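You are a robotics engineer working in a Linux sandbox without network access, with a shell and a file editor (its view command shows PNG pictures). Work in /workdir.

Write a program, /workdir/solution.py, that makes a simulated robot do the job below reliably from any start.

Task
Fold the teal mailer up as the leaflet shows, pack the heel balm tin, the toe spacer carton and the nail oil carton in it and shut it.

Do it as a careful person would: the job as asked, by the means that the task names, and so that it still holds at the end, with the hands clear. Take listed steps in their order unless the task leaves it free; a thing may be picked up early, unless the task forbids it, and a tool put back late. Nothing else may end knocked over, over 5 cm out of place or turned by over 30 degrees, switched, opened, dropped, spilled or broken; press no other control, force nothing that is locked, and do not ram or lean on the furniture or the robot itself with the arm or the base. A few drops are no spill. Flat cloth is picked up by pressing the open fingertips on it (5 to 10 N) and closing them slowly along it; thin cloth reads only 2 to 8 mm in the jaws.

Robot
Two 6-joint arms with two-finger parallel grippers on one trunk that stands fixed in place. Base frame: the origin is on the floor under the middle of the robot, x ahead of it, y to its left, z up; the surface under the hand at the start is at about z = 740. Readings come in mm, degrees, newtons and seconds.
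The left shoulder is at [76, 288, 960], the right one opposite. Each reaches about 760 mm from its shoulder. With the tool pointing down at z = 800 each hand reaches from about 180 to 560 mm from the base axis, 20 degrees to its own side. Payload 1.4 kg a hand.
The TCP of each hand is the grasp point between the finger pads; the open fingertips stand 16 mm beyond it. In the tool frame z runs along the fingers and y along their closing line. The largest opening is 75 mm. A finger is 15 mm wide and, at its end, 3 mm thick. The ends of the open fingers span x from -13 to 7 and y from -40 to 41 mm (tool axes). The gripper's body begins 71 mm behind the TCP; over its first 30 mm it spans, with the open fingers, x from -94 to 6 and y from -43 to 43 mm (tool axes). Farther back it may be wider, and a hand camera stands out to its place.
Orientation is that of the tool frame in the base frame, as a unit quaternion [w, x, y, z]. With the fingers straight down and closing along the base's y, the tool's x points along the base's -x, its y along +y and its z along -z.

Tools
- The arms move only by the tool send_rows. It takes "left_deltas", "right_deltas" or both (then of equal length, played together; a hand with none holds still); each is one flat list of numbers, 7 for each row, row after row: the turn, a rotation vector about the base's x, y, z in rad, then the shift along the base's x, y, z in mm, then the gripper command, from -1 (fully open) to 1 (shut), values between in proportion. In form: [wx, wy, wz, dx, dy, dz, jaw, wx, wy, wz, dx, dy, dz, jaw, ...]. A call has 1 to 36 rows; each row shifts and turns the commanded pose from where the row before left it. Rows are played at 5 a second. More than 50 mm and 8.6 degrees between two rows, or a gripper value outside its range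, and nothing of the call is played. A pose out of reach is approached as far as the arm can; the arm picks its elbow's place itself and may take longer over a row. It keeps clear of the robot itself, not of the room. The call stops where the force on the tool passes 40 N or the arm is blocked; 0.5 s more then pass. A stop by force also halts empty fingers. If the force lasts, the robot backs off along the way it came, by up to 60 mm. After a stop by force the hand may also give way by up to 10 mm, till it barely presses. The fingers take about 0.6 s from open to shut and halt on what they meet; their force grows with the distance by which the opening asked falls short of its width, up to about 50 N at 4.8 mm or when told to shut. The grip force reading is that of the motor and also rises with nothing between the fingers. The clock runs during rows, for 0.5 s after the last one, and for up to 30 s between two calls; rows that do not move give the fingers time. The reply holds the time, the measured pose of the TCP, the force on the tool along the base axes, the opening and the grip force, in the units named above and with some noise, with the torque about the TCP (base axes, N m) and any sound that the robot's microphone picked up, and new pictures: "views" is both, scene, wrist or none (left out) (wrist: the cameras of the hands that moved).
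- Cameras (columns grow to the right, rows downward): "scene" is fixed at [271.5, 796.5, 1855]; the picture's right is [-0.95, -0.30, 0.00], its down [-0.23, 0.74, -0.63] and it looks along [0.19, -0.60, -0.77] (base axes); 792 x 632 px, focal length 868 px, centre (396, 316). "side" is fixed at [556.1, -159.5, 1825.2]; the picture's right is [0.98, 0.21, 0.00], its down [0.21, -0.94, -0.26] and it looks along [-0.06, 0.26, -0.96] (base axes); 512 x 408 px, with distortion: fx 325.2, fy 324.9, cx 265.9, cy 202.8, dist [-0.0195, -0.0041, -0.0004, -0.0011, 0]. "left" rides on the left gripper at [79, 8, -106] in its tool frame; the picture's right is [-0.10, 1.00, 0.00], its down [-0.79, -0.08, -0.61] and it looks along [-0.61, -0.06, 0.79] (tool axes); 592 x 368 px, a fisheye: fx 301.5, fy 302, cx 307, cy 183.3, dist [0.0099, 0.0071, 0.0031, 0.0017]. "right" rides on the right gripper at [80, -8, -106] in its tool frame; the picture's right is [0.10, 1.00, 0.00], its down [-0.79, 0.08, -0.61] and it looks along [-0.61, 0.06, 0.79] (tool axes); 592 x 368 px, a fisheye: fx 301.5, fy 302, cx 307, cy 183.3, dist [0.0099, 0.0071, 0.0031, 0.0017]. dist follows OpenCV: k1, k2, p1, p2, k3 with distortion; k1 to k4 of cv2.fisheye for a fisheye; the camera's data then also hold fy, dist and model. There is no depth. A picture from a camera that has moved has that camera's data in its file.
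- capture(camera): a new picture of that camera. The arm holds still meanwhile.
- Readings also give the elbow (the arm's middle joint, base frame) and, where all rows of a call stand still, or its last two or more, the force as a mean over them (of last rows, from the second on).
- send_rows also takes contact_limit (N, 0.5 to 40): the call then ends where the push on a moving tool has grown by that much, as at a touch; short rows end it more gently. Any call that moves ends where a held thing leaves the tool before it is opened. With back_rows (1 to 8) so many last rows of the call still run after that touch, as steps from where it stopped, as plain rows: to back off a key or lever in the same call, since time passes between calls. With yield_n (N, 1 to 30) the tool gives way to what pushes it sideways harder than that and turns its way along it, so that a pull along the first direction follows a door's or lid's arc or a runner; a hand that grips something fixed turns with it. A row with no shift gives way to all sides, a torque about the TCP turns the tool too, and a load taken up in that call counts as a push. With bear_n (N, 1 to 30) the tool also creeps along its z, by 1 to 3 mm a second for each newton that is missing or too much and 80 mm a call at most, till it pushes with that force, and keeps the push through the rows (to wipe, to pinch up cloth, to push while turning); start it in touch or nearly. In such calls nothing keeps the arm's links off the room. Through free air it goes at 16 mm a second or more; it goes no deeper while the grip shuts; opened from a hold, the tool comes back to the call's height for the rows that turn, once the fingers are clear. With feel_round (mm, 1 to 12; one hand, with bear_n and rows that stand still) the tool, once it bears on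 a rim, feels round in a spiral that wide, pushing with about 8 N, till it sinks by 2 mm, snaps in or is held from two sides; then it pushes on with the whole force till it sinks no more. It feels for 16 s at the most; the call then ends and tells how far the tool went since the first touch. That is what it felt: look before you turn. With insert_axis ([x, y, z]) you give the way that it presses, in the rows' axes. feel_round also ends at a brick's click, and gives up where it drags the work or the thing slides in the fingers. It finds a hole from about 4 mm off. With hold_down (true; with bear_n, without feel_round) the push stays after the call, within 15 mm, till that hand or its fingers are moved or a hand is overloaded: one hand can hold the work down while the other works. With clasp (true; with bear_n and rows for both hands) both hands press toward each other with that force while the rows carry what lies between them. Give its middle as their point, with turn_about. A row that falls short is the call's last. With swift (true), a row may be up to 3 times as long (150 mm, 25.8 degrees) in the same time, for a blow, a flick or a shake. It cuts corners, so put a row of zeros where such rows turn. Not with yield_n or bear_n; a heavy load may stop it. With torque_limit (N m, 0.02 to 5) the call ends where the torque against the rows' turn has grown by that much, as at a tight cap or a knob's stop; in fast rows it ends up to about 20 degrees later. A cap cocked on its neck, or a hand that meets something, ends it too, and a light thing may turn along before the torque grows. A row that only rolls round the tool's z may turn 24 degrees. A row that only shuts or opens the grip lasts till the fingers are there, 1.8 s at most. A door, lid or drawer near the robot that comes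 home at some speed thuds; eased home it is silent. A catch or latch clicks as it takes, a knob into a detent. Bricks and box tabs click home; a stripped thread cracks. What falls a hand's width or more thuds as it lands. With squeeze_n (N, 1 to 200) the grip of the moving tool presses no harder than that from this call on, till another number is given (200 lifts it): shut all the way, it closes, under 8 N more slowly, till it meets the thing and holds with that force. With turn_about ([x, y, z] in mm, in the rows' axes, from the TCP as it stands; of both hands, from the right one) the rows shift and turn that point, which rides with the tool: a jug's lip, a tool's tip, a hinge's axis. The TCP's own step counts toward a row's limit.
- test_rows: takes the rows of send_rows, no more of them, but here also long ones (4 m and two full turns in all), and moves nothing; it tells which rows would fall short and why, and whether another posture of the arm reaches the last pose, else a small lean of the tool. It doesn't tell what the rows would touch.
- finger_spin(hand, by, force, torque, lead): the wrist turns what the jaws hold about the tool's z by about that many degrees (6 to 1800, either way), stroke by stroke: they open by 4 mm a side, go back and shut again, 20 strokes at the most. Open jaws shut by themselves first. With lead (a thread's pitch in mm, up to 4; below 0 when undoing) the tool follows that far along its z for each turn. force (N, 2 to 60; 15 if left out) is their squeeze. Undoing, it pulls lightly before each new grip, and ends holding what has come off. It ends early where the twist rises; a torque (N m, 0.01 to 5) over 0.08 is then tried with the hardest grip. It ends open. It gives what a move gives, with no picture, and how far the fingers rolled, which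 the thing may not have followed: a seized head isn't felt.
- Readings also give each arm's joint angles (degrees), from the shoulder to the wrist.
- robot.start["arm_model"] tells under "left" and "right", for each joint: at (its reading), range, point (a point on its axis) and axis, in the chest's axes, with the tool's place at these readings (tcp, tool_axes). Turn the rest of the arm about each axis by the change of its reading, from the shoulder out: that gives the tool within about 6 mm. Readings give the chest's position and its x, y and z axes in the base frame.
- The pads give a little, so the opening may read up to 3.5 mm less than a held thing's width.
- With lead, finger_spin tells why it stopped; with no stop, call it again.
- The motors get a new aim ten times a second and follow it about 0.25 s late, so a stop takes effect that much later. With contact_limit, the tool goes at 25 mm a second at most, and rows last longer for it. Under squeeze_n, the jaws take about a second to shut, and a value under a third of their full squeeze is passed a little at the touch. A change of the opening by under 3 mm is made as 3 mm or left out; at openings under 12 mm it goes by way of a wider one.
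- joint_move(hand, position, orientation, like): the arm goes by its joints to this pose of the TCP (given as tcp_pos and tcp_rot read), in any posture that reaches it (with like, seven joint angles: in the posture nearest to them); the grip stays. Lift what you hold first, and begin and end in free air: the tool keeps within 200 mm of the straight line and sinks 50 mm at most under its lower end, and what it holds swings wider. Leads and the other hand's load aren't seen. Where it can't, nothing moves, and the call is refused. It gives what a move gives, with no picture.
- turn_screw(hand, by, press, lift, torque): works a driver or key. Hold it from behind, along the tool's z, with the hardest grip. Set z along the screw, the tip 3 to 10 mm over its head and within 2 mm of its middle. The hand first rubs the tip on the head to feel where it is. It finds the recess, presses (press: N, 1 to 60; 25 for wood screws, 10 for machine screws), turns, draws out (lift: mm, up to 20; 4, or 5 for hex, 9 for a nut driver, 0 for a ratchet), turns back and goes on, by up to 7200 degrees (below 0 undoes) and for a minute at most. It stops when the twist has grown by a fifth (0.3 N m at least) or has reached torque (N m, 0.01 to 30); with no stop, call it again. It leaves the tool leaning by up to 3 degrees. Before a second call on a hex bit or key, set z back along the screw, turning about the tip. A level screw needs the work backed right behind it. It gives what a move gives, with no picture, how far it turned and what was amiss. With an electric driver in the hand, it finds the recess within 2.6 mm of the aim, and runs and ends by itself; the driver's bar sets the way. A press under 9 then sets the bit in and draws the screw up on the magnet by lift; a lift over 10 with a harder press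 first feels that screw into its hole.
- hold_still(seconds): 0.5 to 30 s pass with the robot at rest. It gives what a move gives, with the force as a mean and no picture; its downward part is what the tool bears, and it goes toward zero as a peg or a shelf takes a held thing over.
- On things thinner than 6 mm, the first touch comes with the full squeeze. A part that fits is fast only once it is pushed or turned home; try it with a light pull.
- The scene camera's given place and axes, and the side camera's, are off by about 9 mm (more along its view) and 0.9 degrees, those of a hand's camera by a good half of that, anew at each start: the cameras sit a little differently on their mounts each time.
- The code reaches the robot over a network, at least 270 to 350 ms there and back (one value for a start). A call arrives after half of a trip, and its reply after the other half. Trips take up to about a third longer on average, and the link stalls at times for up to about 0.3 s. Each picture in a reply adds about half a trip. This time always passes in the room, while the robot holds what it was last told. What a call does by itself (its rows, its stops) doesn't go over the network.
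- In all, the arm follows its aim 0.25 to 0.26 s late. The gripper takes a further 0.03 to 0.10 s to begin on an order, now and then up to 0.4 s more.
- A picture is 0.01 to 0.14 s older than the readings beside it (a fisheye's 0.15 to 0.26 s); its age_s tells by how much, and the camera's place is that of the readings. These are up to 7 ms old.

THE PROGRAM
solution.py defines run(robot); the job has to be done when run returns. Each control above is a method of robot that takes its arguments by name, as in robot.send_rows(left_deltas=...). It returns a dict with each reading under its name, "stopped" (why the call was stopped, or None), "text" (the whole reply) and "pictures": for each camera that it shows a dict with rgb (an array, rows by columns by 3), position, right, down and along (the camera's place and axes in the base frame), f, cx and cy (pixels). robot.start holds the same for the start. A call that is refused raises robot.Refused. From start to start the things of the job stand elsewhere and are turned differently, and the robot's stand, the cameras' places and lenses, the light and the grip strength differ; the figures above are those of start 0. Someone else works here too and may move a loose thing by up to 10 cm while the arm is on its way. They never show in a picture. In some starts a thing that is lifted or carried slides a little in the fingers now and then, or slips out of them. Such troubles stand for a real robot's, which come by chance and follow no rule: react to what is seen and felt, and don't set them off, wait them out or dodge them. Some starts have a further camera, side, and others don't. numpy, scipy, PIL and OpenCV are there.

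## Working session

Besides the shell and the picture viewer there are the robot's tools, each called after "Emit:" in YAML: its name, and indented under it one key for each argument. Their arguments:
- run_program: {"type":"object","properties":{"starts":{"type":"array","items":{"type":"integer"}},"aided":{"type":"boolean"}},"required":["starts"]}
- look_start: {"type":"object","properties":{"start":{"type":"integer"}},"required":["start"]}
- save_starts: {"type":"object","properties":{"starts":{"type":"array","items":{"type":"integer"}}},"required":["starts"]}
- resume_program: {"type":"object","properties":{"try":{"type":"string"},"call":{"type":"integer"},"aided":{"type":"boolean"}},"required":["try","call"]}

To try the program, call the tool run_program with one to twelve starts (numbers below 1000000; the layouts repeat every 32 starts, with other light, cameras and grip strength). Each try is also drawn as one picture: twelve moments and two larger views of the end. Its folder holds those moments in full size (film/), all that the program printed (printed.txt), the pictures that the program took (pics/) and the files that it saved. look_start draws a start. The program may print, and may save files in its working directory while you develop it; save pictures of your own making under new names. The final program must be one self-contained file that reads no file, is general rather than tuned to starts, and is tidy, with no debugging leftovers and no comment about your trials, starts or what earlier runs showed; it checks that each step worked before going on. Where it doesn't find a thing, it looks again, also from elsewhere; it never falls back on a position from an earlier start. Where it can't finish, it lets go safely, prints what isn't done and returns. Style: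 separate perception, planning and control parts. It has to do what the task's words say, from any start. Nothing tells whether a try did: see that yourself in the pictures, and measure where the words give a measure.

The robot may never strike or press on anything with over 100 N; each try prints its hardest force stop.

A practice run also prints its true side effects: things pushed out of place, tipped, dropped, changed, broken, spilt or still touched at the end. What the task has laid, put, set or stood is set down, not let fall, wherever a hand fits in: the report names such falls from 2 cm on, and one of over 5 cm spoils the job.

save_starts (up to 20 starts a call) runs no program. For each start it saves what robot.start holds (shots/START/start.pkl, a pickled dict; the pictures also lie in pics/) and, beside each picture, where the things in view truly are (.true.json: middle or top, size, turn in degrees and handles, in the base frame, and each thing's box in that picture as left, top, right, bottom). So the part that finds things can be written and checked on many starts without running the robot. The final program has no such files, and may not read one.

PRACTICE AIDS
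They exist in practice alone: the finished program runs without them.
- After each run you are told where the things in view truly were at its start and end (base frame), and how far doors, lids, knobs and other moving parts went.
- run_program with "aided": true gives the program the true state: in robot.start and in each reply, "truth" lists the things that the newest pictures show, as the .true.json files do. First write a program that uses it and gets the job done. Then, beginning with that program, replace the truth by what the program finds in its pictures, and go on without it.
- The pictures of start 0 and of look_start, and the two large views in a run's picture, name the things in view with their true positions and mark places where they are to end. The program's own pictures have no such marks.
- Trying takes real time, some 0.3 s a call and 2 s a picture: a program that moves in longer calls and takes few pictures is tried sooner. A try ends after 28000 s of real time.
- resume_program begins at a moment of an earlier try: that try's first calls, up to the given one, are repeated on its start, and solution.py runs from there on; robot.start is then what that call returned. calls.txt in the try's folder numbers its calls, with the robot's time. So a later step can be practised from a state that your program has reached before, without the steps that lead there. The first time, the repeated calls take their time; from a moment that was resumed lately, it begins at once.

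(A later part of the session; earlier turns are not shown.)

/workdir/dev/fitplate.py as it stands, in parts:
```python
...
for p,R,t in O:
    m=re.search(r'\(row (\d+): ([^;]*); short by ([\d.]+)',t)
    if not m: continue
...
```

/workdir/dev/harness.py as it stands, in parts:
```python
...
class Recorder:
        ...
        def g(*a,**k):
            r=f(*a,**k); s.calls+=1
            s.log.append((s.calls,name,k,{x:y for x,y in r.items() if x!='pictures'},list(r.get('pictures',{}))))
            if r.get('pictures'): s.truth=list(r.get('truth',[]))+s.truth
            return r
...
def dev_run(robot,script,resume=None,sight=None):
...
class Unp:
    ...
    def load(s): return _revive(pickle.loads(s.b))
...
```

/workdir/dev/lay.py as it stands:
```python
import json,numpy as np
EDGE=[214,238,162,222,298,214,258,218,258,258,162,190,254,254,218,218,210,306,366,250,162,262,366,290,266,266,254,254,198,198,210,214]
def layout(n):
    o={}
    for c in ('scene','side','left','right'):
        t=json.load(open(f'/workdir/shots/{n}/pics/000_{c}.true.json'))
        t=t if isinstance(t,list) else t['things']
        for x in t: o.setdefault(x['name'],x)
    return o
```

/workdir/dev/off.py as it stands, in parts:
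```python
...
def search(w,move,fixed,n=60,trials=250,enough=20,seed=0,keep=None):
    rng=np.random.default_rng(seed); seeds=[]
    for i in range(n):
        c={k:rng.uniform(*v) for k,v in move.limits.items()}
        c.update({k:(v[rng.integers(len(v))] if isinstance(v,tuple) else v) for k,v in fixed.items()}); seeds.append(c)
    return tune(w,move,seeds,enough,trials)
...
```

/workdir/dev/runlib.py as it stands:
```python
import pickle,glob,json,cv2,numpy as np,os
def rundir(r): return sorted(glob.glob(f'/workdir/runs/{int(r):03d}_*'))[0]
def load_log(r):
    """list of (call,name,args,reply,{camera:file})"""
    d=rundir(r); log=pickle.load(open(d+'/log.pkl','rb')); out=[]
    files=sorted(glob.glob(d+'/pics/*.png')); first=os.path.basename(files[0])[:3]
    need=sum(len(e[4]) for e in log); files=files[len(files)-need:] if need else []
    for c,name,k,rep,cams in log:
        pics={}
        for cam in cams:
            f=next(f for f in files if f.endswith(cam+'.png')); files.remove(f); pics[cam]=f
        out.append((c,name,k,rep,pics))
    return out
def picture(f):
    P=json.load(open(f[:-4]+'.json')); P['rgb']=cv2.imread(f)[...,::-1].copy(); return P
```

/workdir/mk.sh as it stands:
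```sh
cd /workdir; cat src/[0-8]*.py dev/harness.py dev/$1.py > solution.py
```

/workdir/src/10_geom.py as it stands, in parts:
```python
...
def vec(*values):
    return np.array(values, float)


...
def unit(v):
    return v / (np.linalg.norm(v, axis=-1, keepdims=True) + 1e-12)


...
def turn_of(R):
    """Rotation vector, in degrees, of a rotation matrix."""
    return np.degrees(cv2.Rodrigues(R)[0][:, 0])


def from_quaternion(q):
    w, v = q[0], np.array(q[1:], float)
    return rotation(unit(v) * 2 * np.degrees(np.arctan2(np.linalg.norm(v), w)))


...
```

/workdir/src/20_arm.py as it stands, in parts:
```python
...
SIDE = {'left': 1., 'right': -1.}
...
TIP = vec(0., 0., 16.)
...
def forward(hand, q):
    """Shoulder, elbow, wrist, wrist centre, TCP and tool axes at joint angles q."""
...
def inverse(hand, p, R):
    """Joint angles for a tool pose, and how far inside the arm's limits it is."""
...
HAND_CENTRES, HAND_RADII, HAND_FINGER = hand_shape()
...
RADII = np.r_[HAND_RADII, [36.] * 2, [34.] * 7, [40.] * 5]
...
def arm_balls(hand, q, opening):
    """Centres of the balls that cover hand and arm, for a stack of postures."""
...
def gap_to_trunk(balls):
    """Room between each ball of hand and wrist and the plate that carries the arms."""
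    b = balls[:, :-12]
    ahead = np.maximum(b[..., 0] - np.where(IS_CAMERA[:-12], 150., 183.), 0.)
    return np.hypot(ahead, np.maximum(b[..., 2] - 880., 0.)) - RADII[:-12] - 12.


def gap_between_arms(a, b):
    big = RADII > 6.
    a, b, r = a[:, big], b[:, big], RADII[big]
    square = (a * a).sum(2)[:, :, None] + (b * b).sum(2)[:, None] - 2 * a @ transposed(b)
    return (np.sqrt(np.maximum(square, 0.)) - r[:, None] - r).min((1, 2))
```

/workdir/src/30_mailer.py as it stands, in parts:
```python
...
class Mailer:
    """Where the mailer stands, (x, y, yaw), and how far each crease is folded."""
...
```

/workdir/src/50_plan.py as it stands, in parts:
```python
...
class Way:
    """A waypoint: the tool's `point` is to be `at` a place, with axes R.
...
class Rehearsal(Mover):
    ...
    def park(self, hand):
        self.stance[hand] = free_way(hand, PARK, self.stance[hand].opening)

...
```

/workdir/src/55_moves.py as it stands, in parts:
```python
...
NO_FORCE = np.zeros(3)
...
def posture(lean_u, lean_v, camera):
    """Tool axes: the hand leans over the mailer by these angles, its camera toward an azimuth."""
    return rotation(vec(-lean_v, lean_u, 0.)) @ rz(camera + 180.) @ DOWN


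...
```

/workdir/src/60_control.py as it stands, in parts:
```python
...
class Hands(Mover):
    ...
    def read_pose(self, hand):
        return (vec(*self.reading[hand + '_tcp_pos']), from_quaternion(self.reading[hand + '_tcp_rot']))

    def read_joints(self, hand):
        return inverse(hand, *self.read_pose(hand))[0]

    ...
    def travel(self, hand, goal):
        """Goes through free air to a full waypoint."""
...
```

View /workdir/runs/026_start0/film.png

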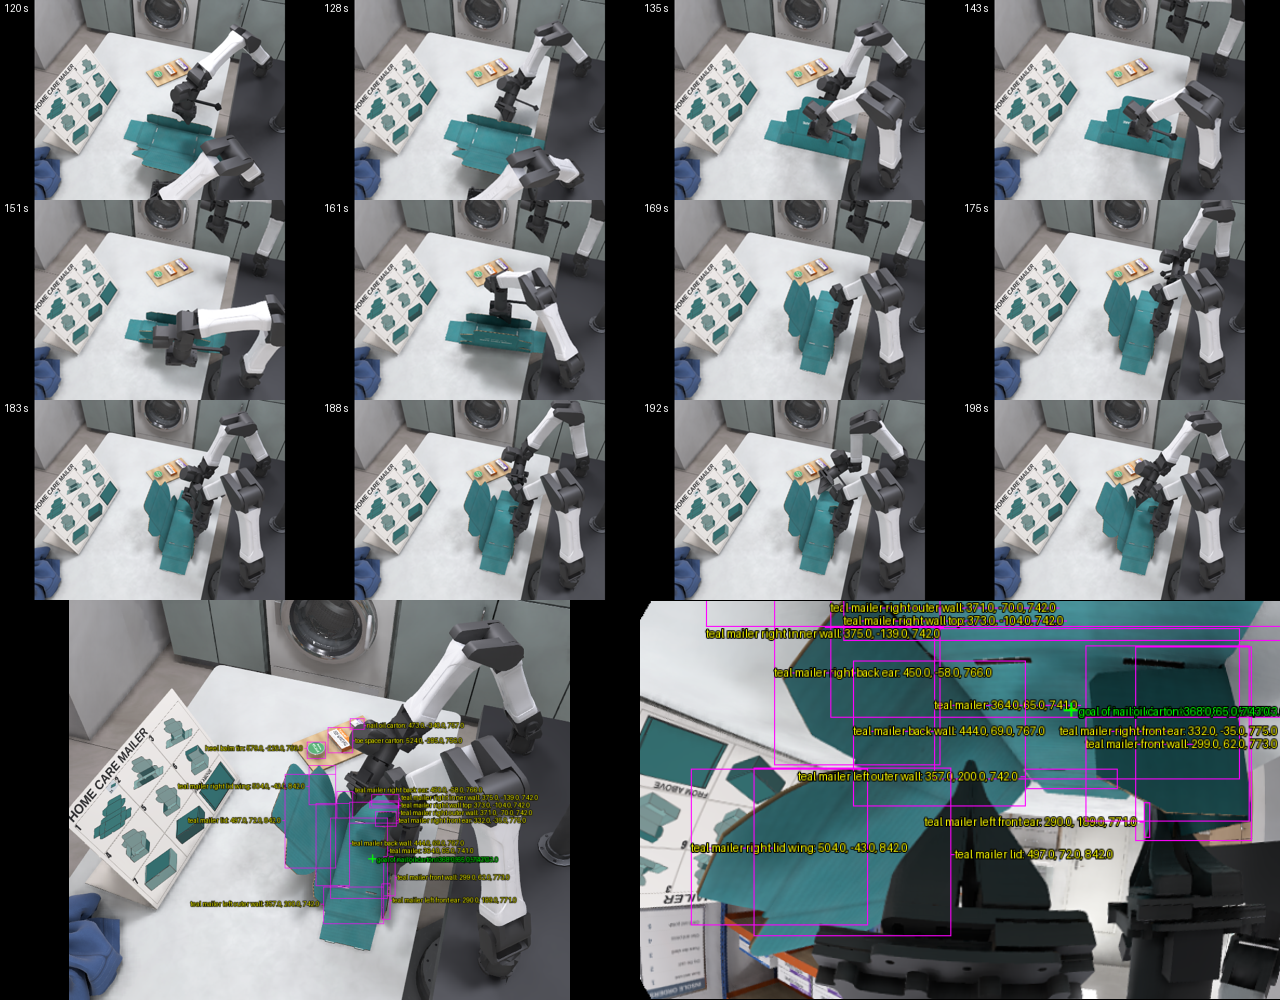

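```bash
cd /workdir && cat > /tmp/a.py <<'EOF'
exec(open('dev/off.py').read())
from runlib import *
r=load_log(26)[-1][3]
B={}
for h in SIDE:
    q,_=inverse(h,vec(*r[h+'_tcp_pos']),from_quaternion(r[h+'_tcp_rot'])); B[h]=arm_balls(h,q[None],vec(r[h+'_width']))[0]; print(q)
D=np.linalg.norm(B['left'][:,None]-B['right'],axis=2)-RADII[:,None]-RADII
for k in np.argsort(D.ravel())[:8]:
    i,j=np.unravel_index(k,D.shape); print(round(D[i,j]),i,j,len(RADII),HAND_CENTRES[i] if i<len(HAND_CENTRES) else 'link',HAND_CENTRES[j] if j<len(HAND_CENTRES) else 'link')
EOF
python3 /tmp/a.py; grep -h "meet the other" runs/*/printed.txt | head
```

```text
[ 47.3  30.2 116.1  35.9  96.6 -43. ]
[ 32.   29.  122.8 -14.2  63.6 -23.5]
52 67 61 92 [-79.  28. -78.] [-32.  28. -78.]
54 67 64 92 [-79.  28. -78.] [-55.  28. -78.]
57 67 58 92 [-79.  28. -78.] [ -9.  28. -78.]
59 67 21 92 [-79.  28. -78.] [-49.6  11.  -40. ]
59 67 20 92 [-79.  28. -78.] [-26.8  11.  -40. ]
59 67 25 92 [-79.  28. -78.] [-43.5  12.  -52. ]
60 67 24 92 [-79.  28. -78.] [-24.2  12.  -52. ]
61 67 17 92 [-79.  28. -78.] [-36.   9. -30.]
4  l at [-111.6   57.2   97.8] err [0. 0. 0.] [0. 0. 0.] F [-0.3  2.1  0.4] w 75.0 ['left hand out of reach, approached as far as the arm can: row 1 (row 1: the arm would meet the other arm; short by 19.0 mm and 1.0 degrees)']
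5  l at [-113.2   55.7   91. ] err [0. 0. 0.] [0. 0. 0.] F [-0.8  2.9 -0.2] w 75.0 ['left hand out of reach, approached as far as the arm can: row 3 (row 3: the arm would meet the other arm; short by 3.0 mm and 0.0 degrees)']
7  l at [-101.7   -2.1   16.7] err [0. 0. 0.] [0. 0. 0.] F [-4.1  9.7  7.2] w 75.0 ['left hand out of reach, approached as far as the arm can: row 1 (row 1: the arm would meet the other arm; short by 9.0 mm and 0.0 degrees)']
8  l at [-101.8   -2.1   16.7] err [0. 0. 0.] [0. 0. 0.] F [-3.   8.5  8.4] w 75.0 ['left hand out of reach, approached as far as the arm can: row 1 (row 1: the arm would meet the other arm; short by 26.0 mm and 1.0 degrees)']
9  l at [-101.8   -2.1   16.7] err [0. 0. 0.] [0. 0. 0.] F [-3.1  9.   7.4] w 75.0 ['left hand out of reach, approached as far as the arm can: row 1 (row 1: the arm would meet the other arm; short by 21.0 mm and 1.0 degrees)']
11  l at [-106.3   -5.1   12.3] err [0. 0. 0.] [0. 0. 0.] F [-5.8 15.8 11.8] w 75.0 ['left hand out of reach, approached as far as the arm can: row 5 (row 5: the arm would meet the other arm; short by 9.0 mm and 2.0 degrees)']
12  l at [-106.4   -5.1   12.3] err [0. 0. 0.] [0. 0. 0.] F [-4.4 14.9 11.8] w 75.0 ['left hand out of reach, approached as far as the arm can: row 1 (row 1: the arm would meet the other arm; short by 8.0 mm and 2.0 degrees)']
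13  l at [-106.4   -5.1   12.3] err [0. 0. 0.] [0. 0. 0.] F [-5.3 15.5 11.3] w 75.0 ['left hand out of reach, approached as far as the arm can: row 1 (row 1: the arm would meet the other arm; short by 26.0 mm and 1.0 degrees)']
```

```bash
cd /workdir && cat > dev/t2.py <<'EOF'
def script(m):
    m.verbose=False; rng=np.random.default_rng(1); out=[]
    m.box=Mailer((357,34,14))
    m.park('right')
    for at,R,w in (((330,60,900),posture(0,0,-90),0.),((330,60,900),posture(0,0,90),75.),((400,40,900),posture(-30,30,0),0.),((340,30,900),posture(0,10,-20),0.)):
        m.travel('left',Way(vec(*at),R,TIP,w,False,NO_FORCE,()))
        pl,Rl=m.read_pose('left'); ql=m.read_joints('left'); bl=arm_balls('left',ql[None],vec(w))
        n=0
        while n<110:
            Rr=posture(rng.uniform(-50,50),rng.uniform(-55,15),rng.uniform(0,360))
            aim=pl+rng.normal(0,50,3); d=unit(rng.normal(0,1,3)+vec(0,-1,0))
            P=aim+d*np.arange(400,-50,-5.)[:,None]; q,mg=inverse('right',P,np.tile(Rr,(len(P),1,1)))
            b=arm_balls('right',q,np.full(len(q),75.)); g=gap_between_arms(np.tile(bl,(len(q),1,1)),b)
            if g[0]<110 or g.min()>5: continue
            i=np.argmax(g<110); j=min(np.argmax(g<5),i+33)
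            if mg[i:j+1].min()<3 or gap_to_trunk(b[i:j+1]).min()<10 or P[i:j+1,2].min()<700: continue
            p0,R0=m.commanded['right']
            rows=[[*np.radians(turn_of(Rr@R0.T)),*(P[i]-p0),-1.]]+[[0,0,0,*(-5*d),-1.]]*(j-i)
            try: t=m.robot.robot.test_rows(right_deltas=[float(x) for r in rows for x in r])['text']
            except Exception as e: t='REFUSED '+str(e)
            out.append((ql,w,q[i:j+1],g[i:j+1],t)); n+=1
            if n<2: print(t[:400])
    pickle.dump(out,open('meet.pkl','wb'))
def run(robot): dev_run(robot,script)
EOF
sh mk.sh t2
```

```text
(no output)
```

Emit:
run_program:
  starts: [0]

```text
start 0: the program ran to its end; ended at 169 s after 448 calls; force stops 0; side effects: none; picture: runs/027_start0/film.png
truly, at the start (base frame, mm): teal mailer middle [357.0, 34.0, 741.0], turned -76.0 degrees; heel balm tin middle [579.0, -226.0, 756.0], turned 132.0 degrees; teal mailer inside top [360.0, 35.0, 743.0], turned -76.0 degrees; toe spacer carton middle [524.0, -285.0, 756.0], turned 137.0 degrees; nail oil carton middle [473.0, -340.0, 757.0], turned 142.0 degrees; teal mailer front wall middle [266.0, 12.0, 741.0], turned to 0.0 degrees (shut 90.0, open 0.0); teal mailer left outer wall middle [325.0, 165.0, 741.0], turned to 0.0 degrees (shut 90.0, open 0.0); teal mailer left front ear middle [237.0, 136.0, 741.0], turned to -0.0 degrees (shut 90.0, open 0.0); teal mailer back wall middle [447.0, 56.0, 741.0], turned to -0.0 degrees (shut 90.0, open 0.0); teal mailer left wall top middle [316.0, 199.0, 741.0], turned to 0.0 degrees (shut 90.0, open 0.0); teal mailer left back ear middle [415.0, 180.0, 741.0], turned to 0.0 degrees (shut 90.0, open 0.0); teal mailer left inner wall middle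 [308.0, 232.0, 741.0], turned to 0.0 degrees (shut 90.0, open 0.0); teal mailer right outer wall middle [389.0, -97.0, 741.0], turned to 0.0 degrees (shut 90.0, open 0.0); teal mailer right front ear middle [298.0, -111.0, 741.0], turned to -0.0 degrees (shut 90.0, open 0.0); teal mailer right inner wall middle [405.0, -164.0, 741.0], turned to 0.0 degrees (shut 90.0, open 0.0); teal mailer right back ear middle [476.0, -68.0, 741.0], turned to 0.0 degrees (shut 90.0, open 0.0)
truly, at the end (base frame, mm): teal mailer middle [357.0, 34.0, 741.0], turned -76.0 degrees; heel balm tin middle [579.0, -226.0, 756.0], turned 132.0 degrees; teal mailer inside top [360.0, 35.0, 743.0], turned -76.0 degrees; toe spacer carton middle [524.0, -285.0, 756.0], turned 137.0 degrees; nail oil carton middle [473.0, -340.0, 757.0], turned 142.0 degrees; teal mailer front wall middle [266.0, 12.0, 741.0], turned to 0.0 degrees (shut 90.0, open 0.0); teal mailer left outer wall middle [325.0, 165.0, 741.0], turned to 0.0 degrees (shut 90.0, open 0.0); teal mailer back wall middle [447.0, 56.0, 741.0], turned to -0.0 degrees (shut 90.0, open 0.0); teal mailer left front ear middle [237.0, 136.0, 741.0], turned to -0.0 degrees (shut 90.0, open 0.0); teal mailer left wall top middle [316.0, 199.0, 741.0], turned to 0.0 degrees (shut 90.0, open 0.0); teal mailer left back ear middle [415.0, 180.0, 741.0], turned to 0.0 degrees (shut 90.0, open 0.0); teal mailer right outer wall middle [389.0, -97.0, 741.0], turned to 0.0 degrees (shut 90.0, open 0.0); teal mailer left inner wall middle [308.0, 232.0, 741.0], turned to 0.0 degrees (shut 90.0, open 0.0); teal mailer right front ear middle [298.0, -111.0, 741.0], turned to -0.0 degrees (shut 90.0, open 0.0); teal mailer right back ear middle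 [476.0, -68.0, 741.0], turned to 0.0 degrees (shut 90.0, open 0.0); teal mailer lid middle [536.0, 78.0, 741.0], turned to 0.0 degrees (shut 90.0, open 0.0)
truly, parts that move: teal mailer front wall turns from 90 (shut) to 0 (open) degrees: 0 at the start, 0 to 0 on the way, 0 at the end; teal mailer left outer wall turns from 90 (shut) to 0 (open) degrees: 0 at the start, 0 to 0 on the way, 0 at the end; teal mailer left front ear turns from 90 (shut) to 0 (open) degrees: -0 at the start, -0 to -0 on the way, -0 at the end; teal mailer back wall turns from 90 (shut) to 0 (open) degrees: -0 at the start, -0 to -0 on the way, -0 at the end; teal mailer left wall top turns from 90 (shut) to 0 (open) degrees: 0 at the start, 0 to 0 on the way, 0 at the end; teal mailer left back ear turns from 90 (shut) to 0 (open) degrees: 0 at the start, 0 to 0 on the way, 0 at the end; teal mailer left inner wall turns from 90 (shut) to 0 (open) degrees: 0 at the start, 0 to 0 on the way, 0 at the end; teal mailer right outer wall turns from 90 (shut) to 0 (open) degrees: 0 at the start, 0 to 0 on the way, 0 at the end
right hand would fall short: row 19, 20, 21, 22, 23, 24, 25, 26, 27, 28, 29, 30, 31, 32, 33 (row 19: the arm would meet the other arm; short by 3.0 mm and 0.0 degrees; no clear posture reaches the last pose from here; it does with the tool turned by [3.0, -15.0, 2.0] degrees about the base axes)
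right hand would fall short: row 18, 19, 20, 21, 22, 23, 24, 25 (row 18: the arm would meet the other arm; short by 5.0 mm and 0.0 degrees; no clear posture reaches the last pose from here; it does with the tool turned by [20.0, 22.0, -3.0] degrees about the base axes)
every row is in reach
right hand would fall short: row 22, 23, 24, 25, 26, 27, 28, 29, 30, 31, 32, 33, 34 (row 22: the arm would meet the other arm; short by 5.0 mm and 0.0 degrees; no clear posture reaches the last pose from here)
calls 8 time 132.4
```

```bash
cd /workdir && cat > /tmp/a.py <<'EOF'
exec(open('dev/off.py').read())
import re
out=pickle.load(open('runs/027_start0/meet.pkl','rb'))
S=[]
for ql,w,q,g,t in out:
    mm=re.search(r'\(row (\d+): ([^;]*);',t)
    if mm and 'other arm' in mm[2] and int(mm[1])>1: k=int(mm[1])-1; S.append((ql,w,q[k-1],g[k-1],1))
    elif not mm: S.append((ql,w,q[-1],g[-1],0))
g=np.array([s[3] for s in S if s[4]]); print(len(out),len(S),len(g),np.percentile(g,[0,5,25,50,75,95,100]))
pickle.dump(S,open('/tmp/S.pkl','wb'))
from scipy.optimize import least_squares
def segs(hand,q,x):
    start,elbow,wrist,centre,p,R=forward(hand,q)
    loc=lambda a:p+R@a
    return [(loc(vec(x[0],0,x[1])),loc(vec(x[2],0,x[3])),x[4]),(loc(vec(x[5],0,x[6])),loc(vec(x[7],0,x[8])),x[9]),(loc(vec(x[10],0,x[11])),loc(vec(x[12],0,x[13])),x[14]),(centre,wrist,x[15]),(wrist,elbow,x[16])]
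T=np.linspace(0,1,15)[:,None]
def gap(ql,qr,x,arg=False):
    A=segs('left',ql,x);B=segs('right',qr,x)
    a=np.concatenate([s[0]+T*(s[1]-s[0]) for s in A]);b=np.concatenate([s[0]+T*(s[1]-s[0]) for s in B]); r=np.repeat([s[2] for s in A],15)
    D=np.linalg.norm(a[:,None]-b,axis=2)-r[:,None]-r
    return tuple(np.array(np.unravel_index(D.argmin(),D.shape))//15) if arg else D.min()
x0=vec(-44,-166,-44,-70,55, -20,-50,0,0,35, 0,-130,80,-108,28, 48,48)
def res(x): return np.r_[[ (lambda g:g if s[4] else min(g,0))(gap(s[0],s[2],x)) for s in S],.03*(x-x0)]
f=least_squares(res,x0,loss='soft_l1',f_scale=3,max_nfev=30,diff_step=None,x_scale=5)
r=res(f.x)[:len(S)]; print(f.x,np.percentile(r,[0,2,10,50,90,98,100]))
from collections import Counter
print(Counter(gap(s[0],s[2],f.x,True) for s in S if s[4]))
EOF
python3 /tmp/a.py
```

```text
440 431 146 [ 5.3  7.2 14.1 25.4 40.2 55.7 89.4]
[ -57.7 -169.   -73.8  -64.1   30.3   -7.9  -50.2   94.8   69.3    4.6   -4.1 -136.    99.6 -122.6  -19.7   72.1   42.4] [-49.1 -23.1  -8.1   0.   11.1  35.3  72.2]
Counter({(np.int64(3), np.int64(3)): 69, (np.int64(3), np.int64(0)): 23, (np.int64(0), np.int64(3)): 14, (np.int64(2), np.int64(3)): 8, (np.int64(1), np.int64(1)): 8, (np.int64(3), np.int64(1)): 7, (np.int64(1), np.int64(0)): 5, (np.int64(0), np.int64(1)): 5, (np.int64(3), np.int64(2)): 3, (np.int64(0), np.int64(0)): 2, (np.int64(1), np.int64(3)): 1, (np.int64(4), np.int64(3)): 1})
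```

```bash
cd /workdir && cat > /tmp/a.py <<'EOF'
exec(open('dev/off.py').read())
S=pickle.load(open('/tmp/S.pkl','rb'))
from scipy.optimize import least_squares
QL=np.array([s[0] for s in S]);QR=np.array([s[2] for s in S]);hit=np.array([s[4] for s in S])>0; G=np.array([s[3] for s in S])
FL=forward('left',QL);FR=forward('right',QR)
print('no-hit least gap',np.percentile(G[~hit],[0,50,90,100]))
for k in range(4):
    idx=np.all(QL==np.unique(QL,axis=0)[k],axis=1); print(k,hit[idx].sum(),idx.sum(),np.percentile(G[idx&hit],[0,25,50,75,100]) if hit[idx].any() else '')
def segd(a0,a1,b0,b1):
    d1=a1-a0;d2=b1-b0;r=a0-b0;a=(d1*d1).sum(1)+1e-9;e=(d2*d2).sum(1)+1e-9;f=(d2*r).sum(1);c=(d1*r).sum(1);b=(d1*d2).sum(1)
    s=np.clip((b*f-c*e)/(a*e-b*b+1e-9),0,1);t=np.clip((b*s+f)/e,0,1);s=np.clip((b*t-c)/a,0,1)
    return np.linalg.norm(a0+d1*s[:,None]-b0-d2*t[:,None],axis=1)
def segs(F,x):
    start,elbow,wrist,centre,p,R=F
    loc=lambda a,b:p+R@vec(a,0,b)
    return [(loc(*x[0:2]),loc(*x[2:4]),x[4]),(loc(*x[5:7]),loc(*x[7:9]),x[9]),(centre,wrist,x[10]),(wrist,elbow,x[11]),(start,elbow,x[12])]
def gap(x,arg=False):
    D=np.array([[segd(a[0],a[1],b[0],b[1])-a[2]-b[2] for b in segs(FR,x)] for a in segs(FL,x)])
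    return D.reshape(-1,len(S)).argmin(0) if arg else D.min((0,1))
x0=vec(-44,-166,-44,-70,50, -44,-100,0,0,35, 48,48,40)
rng=np.random.default_rng(0); best=[]
for t in range(40):
    def res(x): g=gap(x); return np.r_[np.where(hit,g,np.minimum(g,0)),.01*(x-x0)]
    f=least_squares(res,x0+rng.normal(0,1,13)*vec(30,30,30,30,10,40,40,30,30,10,10,10,5)*(t>0),loss='soft_l1',f_scale=3,max_nfev=60,x_scale=5)
    best.append((f.cost,f.x))
from collections import Counter
for c,x in sorted(best,key=lambda b:b[0])[:4]:
    g=gap(x); print(round(c),x,np.percentile(g[hit],[0,5,25,50,75,95,100]),g[~hit].min(),dict(Counter(str(divmod(int(a),5)) for a in gap(x,True)[hit])))
EOF
python3 /tmp/a.py
```

```text
no-hit least gap [ 0.3  3.4 11.2 48.5]
0 21 109 [ 5.3  9.6 17.7 26.5 52.1]
1 22 109 [ 7.2 12.2 24.5 47.  89.4]
2 48 108 [10.  20.1 31.  47.4 71.9]
3 55 105 [ 5.3 17.1 24.4 38.1 65.3]
5390 [  62.6  -62.7 -104.5  -59.5    7.8 -114.9 -109.4  146.5  202.2    1.1   71.7   27.7   35.7] [-35.3 -23.2  -4.7   2.2  12.1  34.2  66.9] -48.40650828225428 {'(0, 2)': 21, '(2, 2)': 68, '(0, 0)': 3, '(2, 0)': 24, '(2, 1)': 11, '(1, 2)': 5, '(1, 0)': 3, '(1, 1)': 9, '(0, 1)': 2}
5406 [ -88.3 -107.7   50.1  -16.8    4.5 -106.4  -52.   144.1   76.3    4.3   72.2   42.2   40. ] [-33.3 -24.   -4.3   1.9  12.8  40.2  67.1] -49.43841474978409 {'(1, 0)': 3, '(2, 2)': 76, '(1, 1)': 15, '(2, 1)': 26, '(0, 2)': 2, '(1, 2)': 13, '(2, 0)': 3, '(0, 1)': 7, '(3, 2)': 1}
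5711 [  32.9  -36.4  -79.7  -43.9   18.4  -31.6 -116.4  147.8  121.9   -7.9   72.8   55.8   40. ] [-33.6 -24.9  -3.9   2.9  12.8  44.   84. ] -50.49101354649132 {'(0, 2)': 14, '(2, 2)': 80, '(0, 0)': 3, '(1, 0)': 6, '(3, 2)': 2, '(3, 0)': 1, '(1, 1)': 1, '(2, 0)': 27, '(1, 2)': 1, '(2, 1)': 2, '(2, 3)': 2, '(0, 1)': 7}
5724 [  73.1 -120.5 -108.5  -52.8    0.8  -36.4 -104.6   55.7   54.6    9.1   72.5   41.9   40. ] [-33.1 -24.   -3.1   3.2  13.5  38.6  65.3] -50.030386864806204 {'(0, 2)': 19, '(2, 2)': 79, '(1, 1)': 11, '(2, 0)': 21, '(1, 2)': 2, '(2, 1)': 11, '(1, 0)': 1, '(3, 2)': 1, '(0, 1)': 1}
```

```bash
cd /workdir && cat > /tmp/a.py <<'EOF'
exec(open('dev/off.py').read())
S=pickle.load(open('/tmp/S.pkl','rb'))
QL=np.array([s[0] for s in S]);QR=np.array([s[2] for s in S]);hit=np.array([s[4] for s in S])>0; W=np.array([s[1] for s in S])
A=arm_balls('left',QL,W);B=arm_balls('right',QR,np.full(len(S),75.))
lab=[]
for i in range(len(RADII)):
    if i>=len(HAND_CENTRES): k=i-len(HAND_CENTRES); lab.append('link' if k<2 else 'fore' if k<9 else 'upper')
    else:
        c=HAND_CENTRES[i]; lab.append('finger' if HAND_FINGER[i] else 'body' if c[2]==-78 else 'cyl' if c[0]==-44 else 'cam' if c[0]>80 else 'stalk')
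lab=np.array(lab)
D=np.linalg.norm(A[:,:,None]-B[:,None],axis=3)-RADII[:,None]-RADII
from collections import defaultdict
T=defaultdict(lambda:([],[]))
for n in range(len(S)):
    i,j=np.unravel_index(D[n].argmin(),D[n].shape); T[tuple(sorted((lab[i],lab[j])))][int(hit[n])].append(round(D[n,i,j]))
for k,v in sorted(T.items()): print(*k,'free n',len(v[0]),sorted(v[0])[:3],'HIT',sorted(v[1]))
names=sorted(set(lab))
print('least gap seen free, per pair')
for a in names: print(a,[round(min(D[:,lab==a][:,:,lab==b].min(),D[:,lab==b][:,:,lab==a].min())) for b in names])
EOF
python3 /tmp/a.py
```

```text
body body free n 2 [2, 4] HIT [11, 24, 25, 28, 40, 40, 40]
body cam free n 41 [1, 1, 1] HIT [7, 9, 18, 34, 40]
body cyl free n 1 [2] HIT [15, 30, 35, 36, 50, 54, 54]
body finger free n 69 [-17, -16, -16] HIT [-11, -4, -2, 1, 7, 7, 8, 9, 9, 10, 11, 13, 14, 14, 16, 18, 18, 18, 20, 21, 23, 23, 23, 24, 24, 26, 27, 28, 31, 31, 32, 32, 36, 36, 37, 37, 37, 38, 49, 51, 51, 67]
body link free n 0 [] HIT [27, 43, 44, 62]
body stalk free n 1 [3] HIT []
cam cam free n 5 [2, 2, 3] HIT [29]
cam cyl free n 16 [1, 1, 1] HIT [9, 10, 12, 16, 19, 39, 44, 52, 54, 56]
cam finger free n 51 [-8, -6, -6] HIT [22, 24, 28]
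cam fore free n 7 [2, 2, 3] HIT [12]
cam link free n 0 [] HIT [5, 6, 8, 11, 20, 40]
cam stalk free n 2 [2, 3] HIT []
cyl finger free n 5 [-24, -20, 0] HIT [-8, -5, 2, 7, 9, 13, 17, 40, 42, 43, 46, 47, 48, 49, 50, 52, 52, 59]
cyl fore free n 0 [] HIT [44]
cyl link free n 0 [] HIT [35, 47, 65]
finger finger free n 77 [-11, -10, -9] HIT [-9, -1, 5, 7, 9, 12, 13, 13, 14, 14, 15, 18, 21, 23, 24, 24, 24, 33, 36, 43, 49, 53]
finger fore free n 1 [13] HIT []
finger link free n 0 [] HIT [7, 11, 11, 12, 14, 17, 18, 20, 26, 28, 30, 30, 52, 58, 72]
finger stalk free n 7 [-9, -7, 3] HIT [26]
least gap seen free, per pair
body [2, 1, 2, -17, 31, 21, 3, 77]
cam [1, 2, 1, -8, 2, 5, 2, 110]
cyl [2, 1, 27, -24, 44, 33, 21, 105]
finger [-17, -8, -24, -11, 12, 6, -9, 67]
fore [31, 2, 44, 12, 54, 22, 26, 175]
link [21, 5, 33, 6, 22, 23, 31, 126]
stalk [3, 2, 21, -9, 26, 31, 35, 140]
upper [77, 110, 105, 67, 175, 126, 140, 336]
```

```bash
cd /workdir && cat > /tmp/a.py <<'EOF'
exec(open('dev/off.py').read())
import re
from collections import Counter
out=pickle.load(open('runs/027_start0/meet.pkl','rb'))
print(Counter(re.sub(r'[-\d., \[\]]+',' ',t)[:110] for *_,t in out).most_common(8))
EOF
python3 /tmp/a.py
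```

```text
[('every row is in reach', 285), ('right hand would fall short: row (row : the arm would meet the other arm; short by mm and degrees; no clear po', 143), ("right hand would fall short: row (row : the arm would meet the robot's body; short by mm and degrees; another ", 5), ('right hand would fall short: row (row : the arm would meet the other arm; short by mm and degrees; another pos', 3), ('right hand would fall short: row (row : joint at its end ( is at the shoulder); short by mm and degrees; anoth', 2), ("right hand would fall short: row (row : the arm would meet the robot's body; short by mm and degrees; no clear", 1), ('right hand would fall short: row (row : joint at its end ( is at the shoulder); short by mm and degrees; no cl', 1)]
```

```bash
cd /workdir && cat > /tmp/a.py <<'EOF'
exec(open('dev/off.py').read())
S=pickle.load(open('/tmp/S.pkl','rb'))
from scipy.optimize import least_squares
QL=np.array([s[0] for s in S]);QR=np.array([s[2] for s in S]);hit=np.array([s[4] for s in S])>0
FL=forward('left',QL);FR=forward('right',QR)
def sph(F,x,n):
    start,elbow,wrist,centre,p,R=F
    P=[p+R@vec(x[3*i],0,x[3*i+1]) for i in range(n)]+[centre+(wrist-centre)*x[3*n]/70,wrist+(elbow-wrist)*x[3*n+2]/250]
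    return np.stack(P,1),np.r_[x[2:3*n:3],x[3*n+1],x[3*n+3]]
rng=np.random.default_rng(0)
for n,asym in ((2,0),(3,0),(2,1),(3,1)):
    best=[]
    def gap(x):
        k=3*n+4
        a,ra=sph(FL,x[:k],n);b,rb=sph(FR,x[-k:],n)
        return (np.linalg.norm(a[:,:,None]-b[:,None],axis=3)-ra[:,None]-rb).min((1,2))
    for t in range(25):
        x0=np.concatenate([np.r_[np.c_[rng.normal(-40,30,n),rng.uniform(-180,-20,n),rng.uniform(35,70,n)].ravel(),30,55,40,50] for _ in range(1+asym)])
        def res(x): g=gap(x); return np.r_[np.where(hit,g,np.minimum(g,0)),.01*(x-x0)]
        f=least_squares(res,x0,loss='soft_l1',f_scale=3,max_nfev=40,x_scale=5); best.append((f.cost,f.x))
    c,x=min(best,key=lambda b:b[0]); g=gap(x); print(n,asym,round(c),x,np.percentile(g[hit],[0,5,25,50,75,95,100]),g[~hit].min())
EOF
python3 /tmp/a.py
```

```text
2 0 6037 [148.7 -34.  -22.4 -36.7 -83.5  59.4   2.9  72.7  11.4  73.7] [-33.8 -19.9  -4.    2.7  15.1  39.2  67.4] -44.18069688286285
3 0 5435 [ -46.  -127.5   67.6  160.2  -85.1  -35.3   28.2    9.3   10.7   38.2   74.7   46.3   62.4] [-24.2 -19.8  -3.7   2.5  12.9  36.5  55.1] -40.959134291897115
2 1 4622 [148.8 -44.2 -29.3 -71.4 -72.7  36.4   5.7  78.7  11.2  78.1 176.2 -24.8  -6.9 -36.9 -93.8  64.4   5.4  67.8  33.4  65.3] [-30.1 -14.9  -3.2   2.4  11.8  35.6  66.8] -42.316711398121086
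3 1 4336 [ 123.2  -55.5  -20.8  -96.   -51.4   22.   -80.4  -53.4   32.3   16.8   91.3   51.5   75.3   -4.8  -68.9   41.5  -50.  -118.4   51.5  135.8 -135.4  -29.3   30.7   55.6   38.4   56.8] [-36.3 -13.7  -3.4   1.7  11.   31.2  49.8] -37.73837131725884
```

```bash
cd /workdir && cat > /tmp/a.py <<'EOF'
exec(open('dev/off.py').read())
S=pickle.load(open('/tmp/S.pkl','rb'))
from scipy.optimize import least_squares
QL=np.array([s[0] for s in S]);QR=np.array([s[2] for s in S]);hit=np.array([s[4] for s in S])>0
FL=forward('left',QL);FR=forward('right',QR)
d=lambda a,b:np.linalg.norm(a-b,axis=-1)
T=np.linspace(0,1,12)[None,:,None]
def chain(F):
    start,elbow,wrist,centre,p,R=F
    fl=p+R@vec(-44,0,-100); fl0=p+R@vec(0,0,-100)
    return dict(fore=wrist[:,None]+T*(elbow-wrist)[:,None],link=centre[:,None]+T*(wrist-centre)[:,None],cyl=centre[:,None]+T*(fl-centre)[:,None],ax=fl0[:,None]+T*(p-fl0)[:,None],ct=centre[:,None]+T*(p-centre)[:,None])
A,B=chain(FL),chain(FR)
for a in A:
    for b in B:
        D=d(A[a][:,:,None],B[b][:,None]).min((1,2)); print(a,b,'free min',np.sort(D[~hit])[:3],'hit',np.percentile(D[hit],[0,10,25,50,90]))
EOF
python3 /tmp/a.py
```

```text
fore fore free min [ 91.7 125.8 132.4] hit [117.9 146.4 169.  193.8 260.7]
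fore link free min [ 95.  123.  127.6] hit [111.9 142.6 158.1 183.6 245.8]
fore cyl free min [103.6 129.9 131.9] hit [113.5 135.4 159.6 185.2 262.5]
fore ax free min [ 96.3 121.7 126.5] hit [ 91.9 152.4 182.2 218.6 317.1]
fore ct free min [ 96.3 103.6 119.5] hit [ 91.9 130.5 154.2 183.3 255.1]
link fore free min [ 91.7 132.2 132.7] hit [114.  137.3 148.5 182.  252.4]
link link free min [ 95.  125.7 129.8] hit [111.9 132.2 145.2 158.4 218.7]
link cyl free min [102.8 118.5 125.5] hit [110.7 130.1 142.2 157.3 213.4]
link ax free min [83.1 94.7 94.8] hit [ 63.8 124.  151.9 181.2 256.3]
link ct free min [83.1 94.7 97.2] hit [ 63.8 121.6 138.9 154.6 205.2]
cyl fore free min [120.7 124.8 128.9] hit [115.3 134.7 155.2 198.8 270.4]
cyl link free min [ 91.7  95.1 101.4] hit [ 97.5 128.3 141.2 160.8 220. ]
cyl cyl free min [ 91.7  95.1 101.4] hit [ 97.5 124.1 135.5 149.3 187.4]
cyl ax free min [41.7 48.6 60.6] hit [ 63.3 105.5 129.7 155.1 205.1]
cyl ct free min [41.7 48.6 60.6] hit [ 63.3 103.8 125.8 139.3 173.8]
ax fore free min [110.4 111.4 111.5] hit [103.7 161.2 180.4 236.3 316.4]
ax link free min [69.  77.8 82.2] hit [ 90.9 123.1 159.8 190.6 258.1]
ax cyl free min [42.5 52.5 57.7] hit [ 58.  103.4 138.2 167.5 212.1]
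ax ax free min [22.2 31.7 32.8] hit [ 32.3  93.5 124.3 150.1 208.2]
ax ct free min [22.2 32.8 36.2] hit [ 32.3  91.4 115.  146.8 183.6]
ct fore free min [122.1 122.5 124.5] hit [111.2 138.1 156.3 195.2 270.4]
ct link free min [68.4 78.2 79. ] hit [ 96.7 124.4 141.7 159.1 218.2]
ct cyl free min [42.5 52.5 57.7] hit [ 58.  104.7 132.5 145.3 174.9]
ct ax free min [25.7 31.7 33.1] hit [ 32.3  86.8 114.6 142.9 187.2]
ct ct free min [25.7 33.1 33.2] hit [ 32.3  81.4 109.  139.  163.3]
```

```bash
cd /workdir && cat > /tmp/a.py <<'EOF'
exec(open('dev/off.py').read())
import re
out=pickle.load(open('runs/027_start0/meet.pkl','rb'))
big=np.r_[(HAND_FINGER==0)&(HAND_CENTRES[:,0]<0),[True]*14]
H=[];F=[]
for ql,w,q,g,t in out:
    mm=re.search(r'\(row (\d+): ([^;]*);',t)
    a=arm_balls('left',ql[None],vec(w))[0][big]; b=arm_balls('right',q,np.full(len(q),75.))[:,big]
    D=(np.linalg.norm(a[None,:,None]-b[:,None],axis=3)-RADII[big][:,None]-RADII[big]).min((1,2))
    if mm and 'other arm' in mm[2]: H.append((D[int(mm[1])-1],t[33:60]))
    elif not mm: F.append(D.min())
print(np.sort([h[0] for h in H]).round()); print(np.sort(F)[:90].round())
print(sorted(H)[-6:])
EOF
python3 /tmp/a.py
```

```text
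[  5.   7.  11.  11.  13.  13.  14.  15.  16.  16.  19.  19.  19.  20.  21.  23.  23.  24.  24.  24.  24.  24.  25.  26.  26.  26.  26.  26.  26.  28.  28.  28.  28.  28.  29.  29.  29.  30.  30.
  30.  31.  31.  31.  32.  33.  33.  33.  33.  33.  34.  34.  34.  35.  35.  36.  36.  36.  37.  37.  38.  38.  38.  39.  39.  40.  40.  40.  40.  40.  41.  42.  42.  42.  43.  43.  43.  43.  44.
  44.  44.  46.  46.  46.  46.  46.  46.  47.  47.  48.  48.  48.  48.  49.  49.  49.  49.  51.  52.  52.  52.  54.  54.  55.  56.  56.  57.  57.  57.  58.  59.  60.  60.  60.  61.  62.  63.  64.
  64.  67.  68.  69.  69.  71.  72.  74.  74.  74.  76.  76.  77.  77.  80.  81.  82.  84.  85.  85.  86.  87.  90.  92.  94. 101. 104. 126. 131.]
[ 2.  2.  4.  7.  9.  9. 11. 11. 12. 13. 14. 14. 14. 15. 15. 15. 16. 16. 16. 17. 18. 18. 18. 18. 18. 19. 19. 19. 20. 20. 20. 21. 21. 22. 22. 23. 23. 23. 23. 23. 23. 23. 23. 24. 24. 25. 25. 26. 27.
 27. 27. 27. 27. 28. 28. 28. 28. 28. 29. 29. 30. 30. 30. 30. 31. 31. 31. 31. 31. 31. 31. 32. 32. 32. 32. 32. 32. 33. 33. 33. 33. 33. 33. 33. 34. 34. 34. 34. 34. 34.]
[(np.float64(91.68540816357076), '22, 23, 24 (row 22: the arm'), (np.float64(94.48170771113638), '19, 20, 21, 22, 23, 24, 25,'), (np.float64(100.75590076736464), '19, 20, 21, 22, 23, 24, 25,'), (np.float64(103.56401614954228), '15, 16, 17, 18, 19, 20, 21,'), (np.float64(126.28508748696373), '14, 15, 16, 17, 18, 19, 20,'), (np.float64(130.97984813019488), '8, 9, 10, 11, 12, 13, 14, 1')]
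```

```bash
cd /workdir && cat > /tmp/a.py <<'EOF'
exec(open('dev/off.py').read())
S=pickle.load(open('/tmp/S.pkl','rb'))
np.set_printoptions(precision=0)
for ql,w,qr,g,h in sorted([s for s in S if s[4]],key=lambda s:-s[3])[:10]+[s for s in S if not s[4]][:0]:
    L=forward('left',ql);R=forward('right',qr)
    print(round(g),'qL',ql,'qR',qr); print('    L wrist,centre,tcp',L[2],L[3],L[4],' R elbow,wrist,centre,tcp',R[1],R[2],R[3],R[4])
EOF
python3 /tmp/a.py
```

```text
89 qL [  39.    3.  138.   -2.   86. -118.] qR [34. 17. 78. 69. 44. 69.]
    L wrist,centre,tcp [ 243.  151. 1071.] [ 280.  120. 1015.] [394.  61. 900.]  R elbow,wrist,centre,tcp [ 142. -245. 1212.] [ 350. -106. 1247.] [ 366.  -95. 1176.] [ 289.   31. 1089.]
72 qL [  43.   13.  106.   56.   82. -118.] qR [ 40.  10.  84.  42. 109. -43.]
    L wrist,centre,tcp [ 297.   78. 1150.] [ 302.   74. 1077.] [339.  62. 909.]  R elbow,wrist,centre,tcp [ 112. -257. 1220.] [ 304.  -99. 1260.] [ 343.  -66. 1206.] [ 457.  -80. 1077.]
69 qL [  43.   13.  106.   56.   82. -118.] qR [31.  9. 91. 36. 79. 23.]
    L wrist,centre,tcp [ 297.   78. 1150.] [ 302.   74. 1077.] [339.  62. 909.]  R elbow,wrist,centre,tcp [ 113. -268. 1221.] [ 328. -136. 1236.] [ 372. -110. 1183.] [ 415.  -27. 1039.]
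67 qL [  43.   13.  106.   56.   82. -118.] qR [30.  7. 87. 52. 70.  5.]
    L wrist,centre,tcp [ 297.   78. 1150.] [ 302.   74. 1077.] [339.  62. 909.]  R elbow,wrist,centre,tcp [ 104. -274. 1222.] [ 319. -149. 1265.] [ 354. -128. 1203.] [ 366.  -51. 1050.]
65 qL [ 46.  29.  83.  70.  89. -45.] qR [ 31.  31.  52.  80. 110. -68.]
    L wrist,centre,tcp [ 334.   11. 1155.] [ 332.   13. 1081.] [327.  60. 916.]  R elbow,wrist,centre,tcp [ 195. -219. 1185.] [ 398.  -97. 1272.] [ 416.  -86. 1201.] [ 486. -155. 1059.]
62 qL [  39.    3.  138.   -2.   86. -118.] qR [ 59.  24.  68.  74. 130. -70.]
    L wrist,centre,tcp [ 243.  151. 1071.] [ 280.  120. 1015.] [394.  61. 900.]  R elbow,wrist,centre,tcp [ 126. -192. 1201.] [ 255.   19. 1252.] [ 265.   34. 1181.] [ 388.  -30. 1079.]
58 qL [ 46.  29.  83.  70.  89. -45.] qR [22. 13. 94. 43. 81. 43.]
    L wrist,centre,tcp [ 334.   11. 1155.] [ 332.   13. 1081.] [327.  60. 916.]  R elbow,wrist,centre,tcp [ 132. -270. 1218.] [ 365. -174. 1203.] [ 399. -160. 1139.] [425. -88. 985.]
56 qL [  39.    3.  138.   -2.   86. -118.] qR [ 54.   5.  98.  50.  88. -52.]
    L wrist,centre,tcp [ 243.  151. 1071.] [ 280.  120. 1015.] [394.  61. 900.]  R elbow,wrist,centre,tcp [  86. -265. 1223.] [ 236.  -62. 1227.] [ 256.  -35. 1162.] [ 311.   -9. 1001.]
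56 qL [  39.    3.  138.   -2.   86. -118.] qR [ 37.  23.  79.  58.  94. 102.]
    L wrist,centre,tcp [ 243.  151. 1071.] [ 280.  120. 1015.] [394.  61. 900.]  R elbow,wrist,centre,tcp [ 157. -225. 1203.] [ 358.  -72. 1210.] [ 377.  -57. 1140.] [410.   8. 984.]
54 qL [ 46.  29.  83.  70.  89. -45.] qR [ 33.  23. 111.  59.  91. -60.]
    L wrist,centre,tcp [ 334.   11. 1155.] [ 332.   13. 1081.] [327.  60. 916.]  R elbow,wrist,centre,tcp [ 164. -233. 1203.] [ 347. -115. 1075.] [ 334. -124. 1003.] [ 308. -191.  846.]
```

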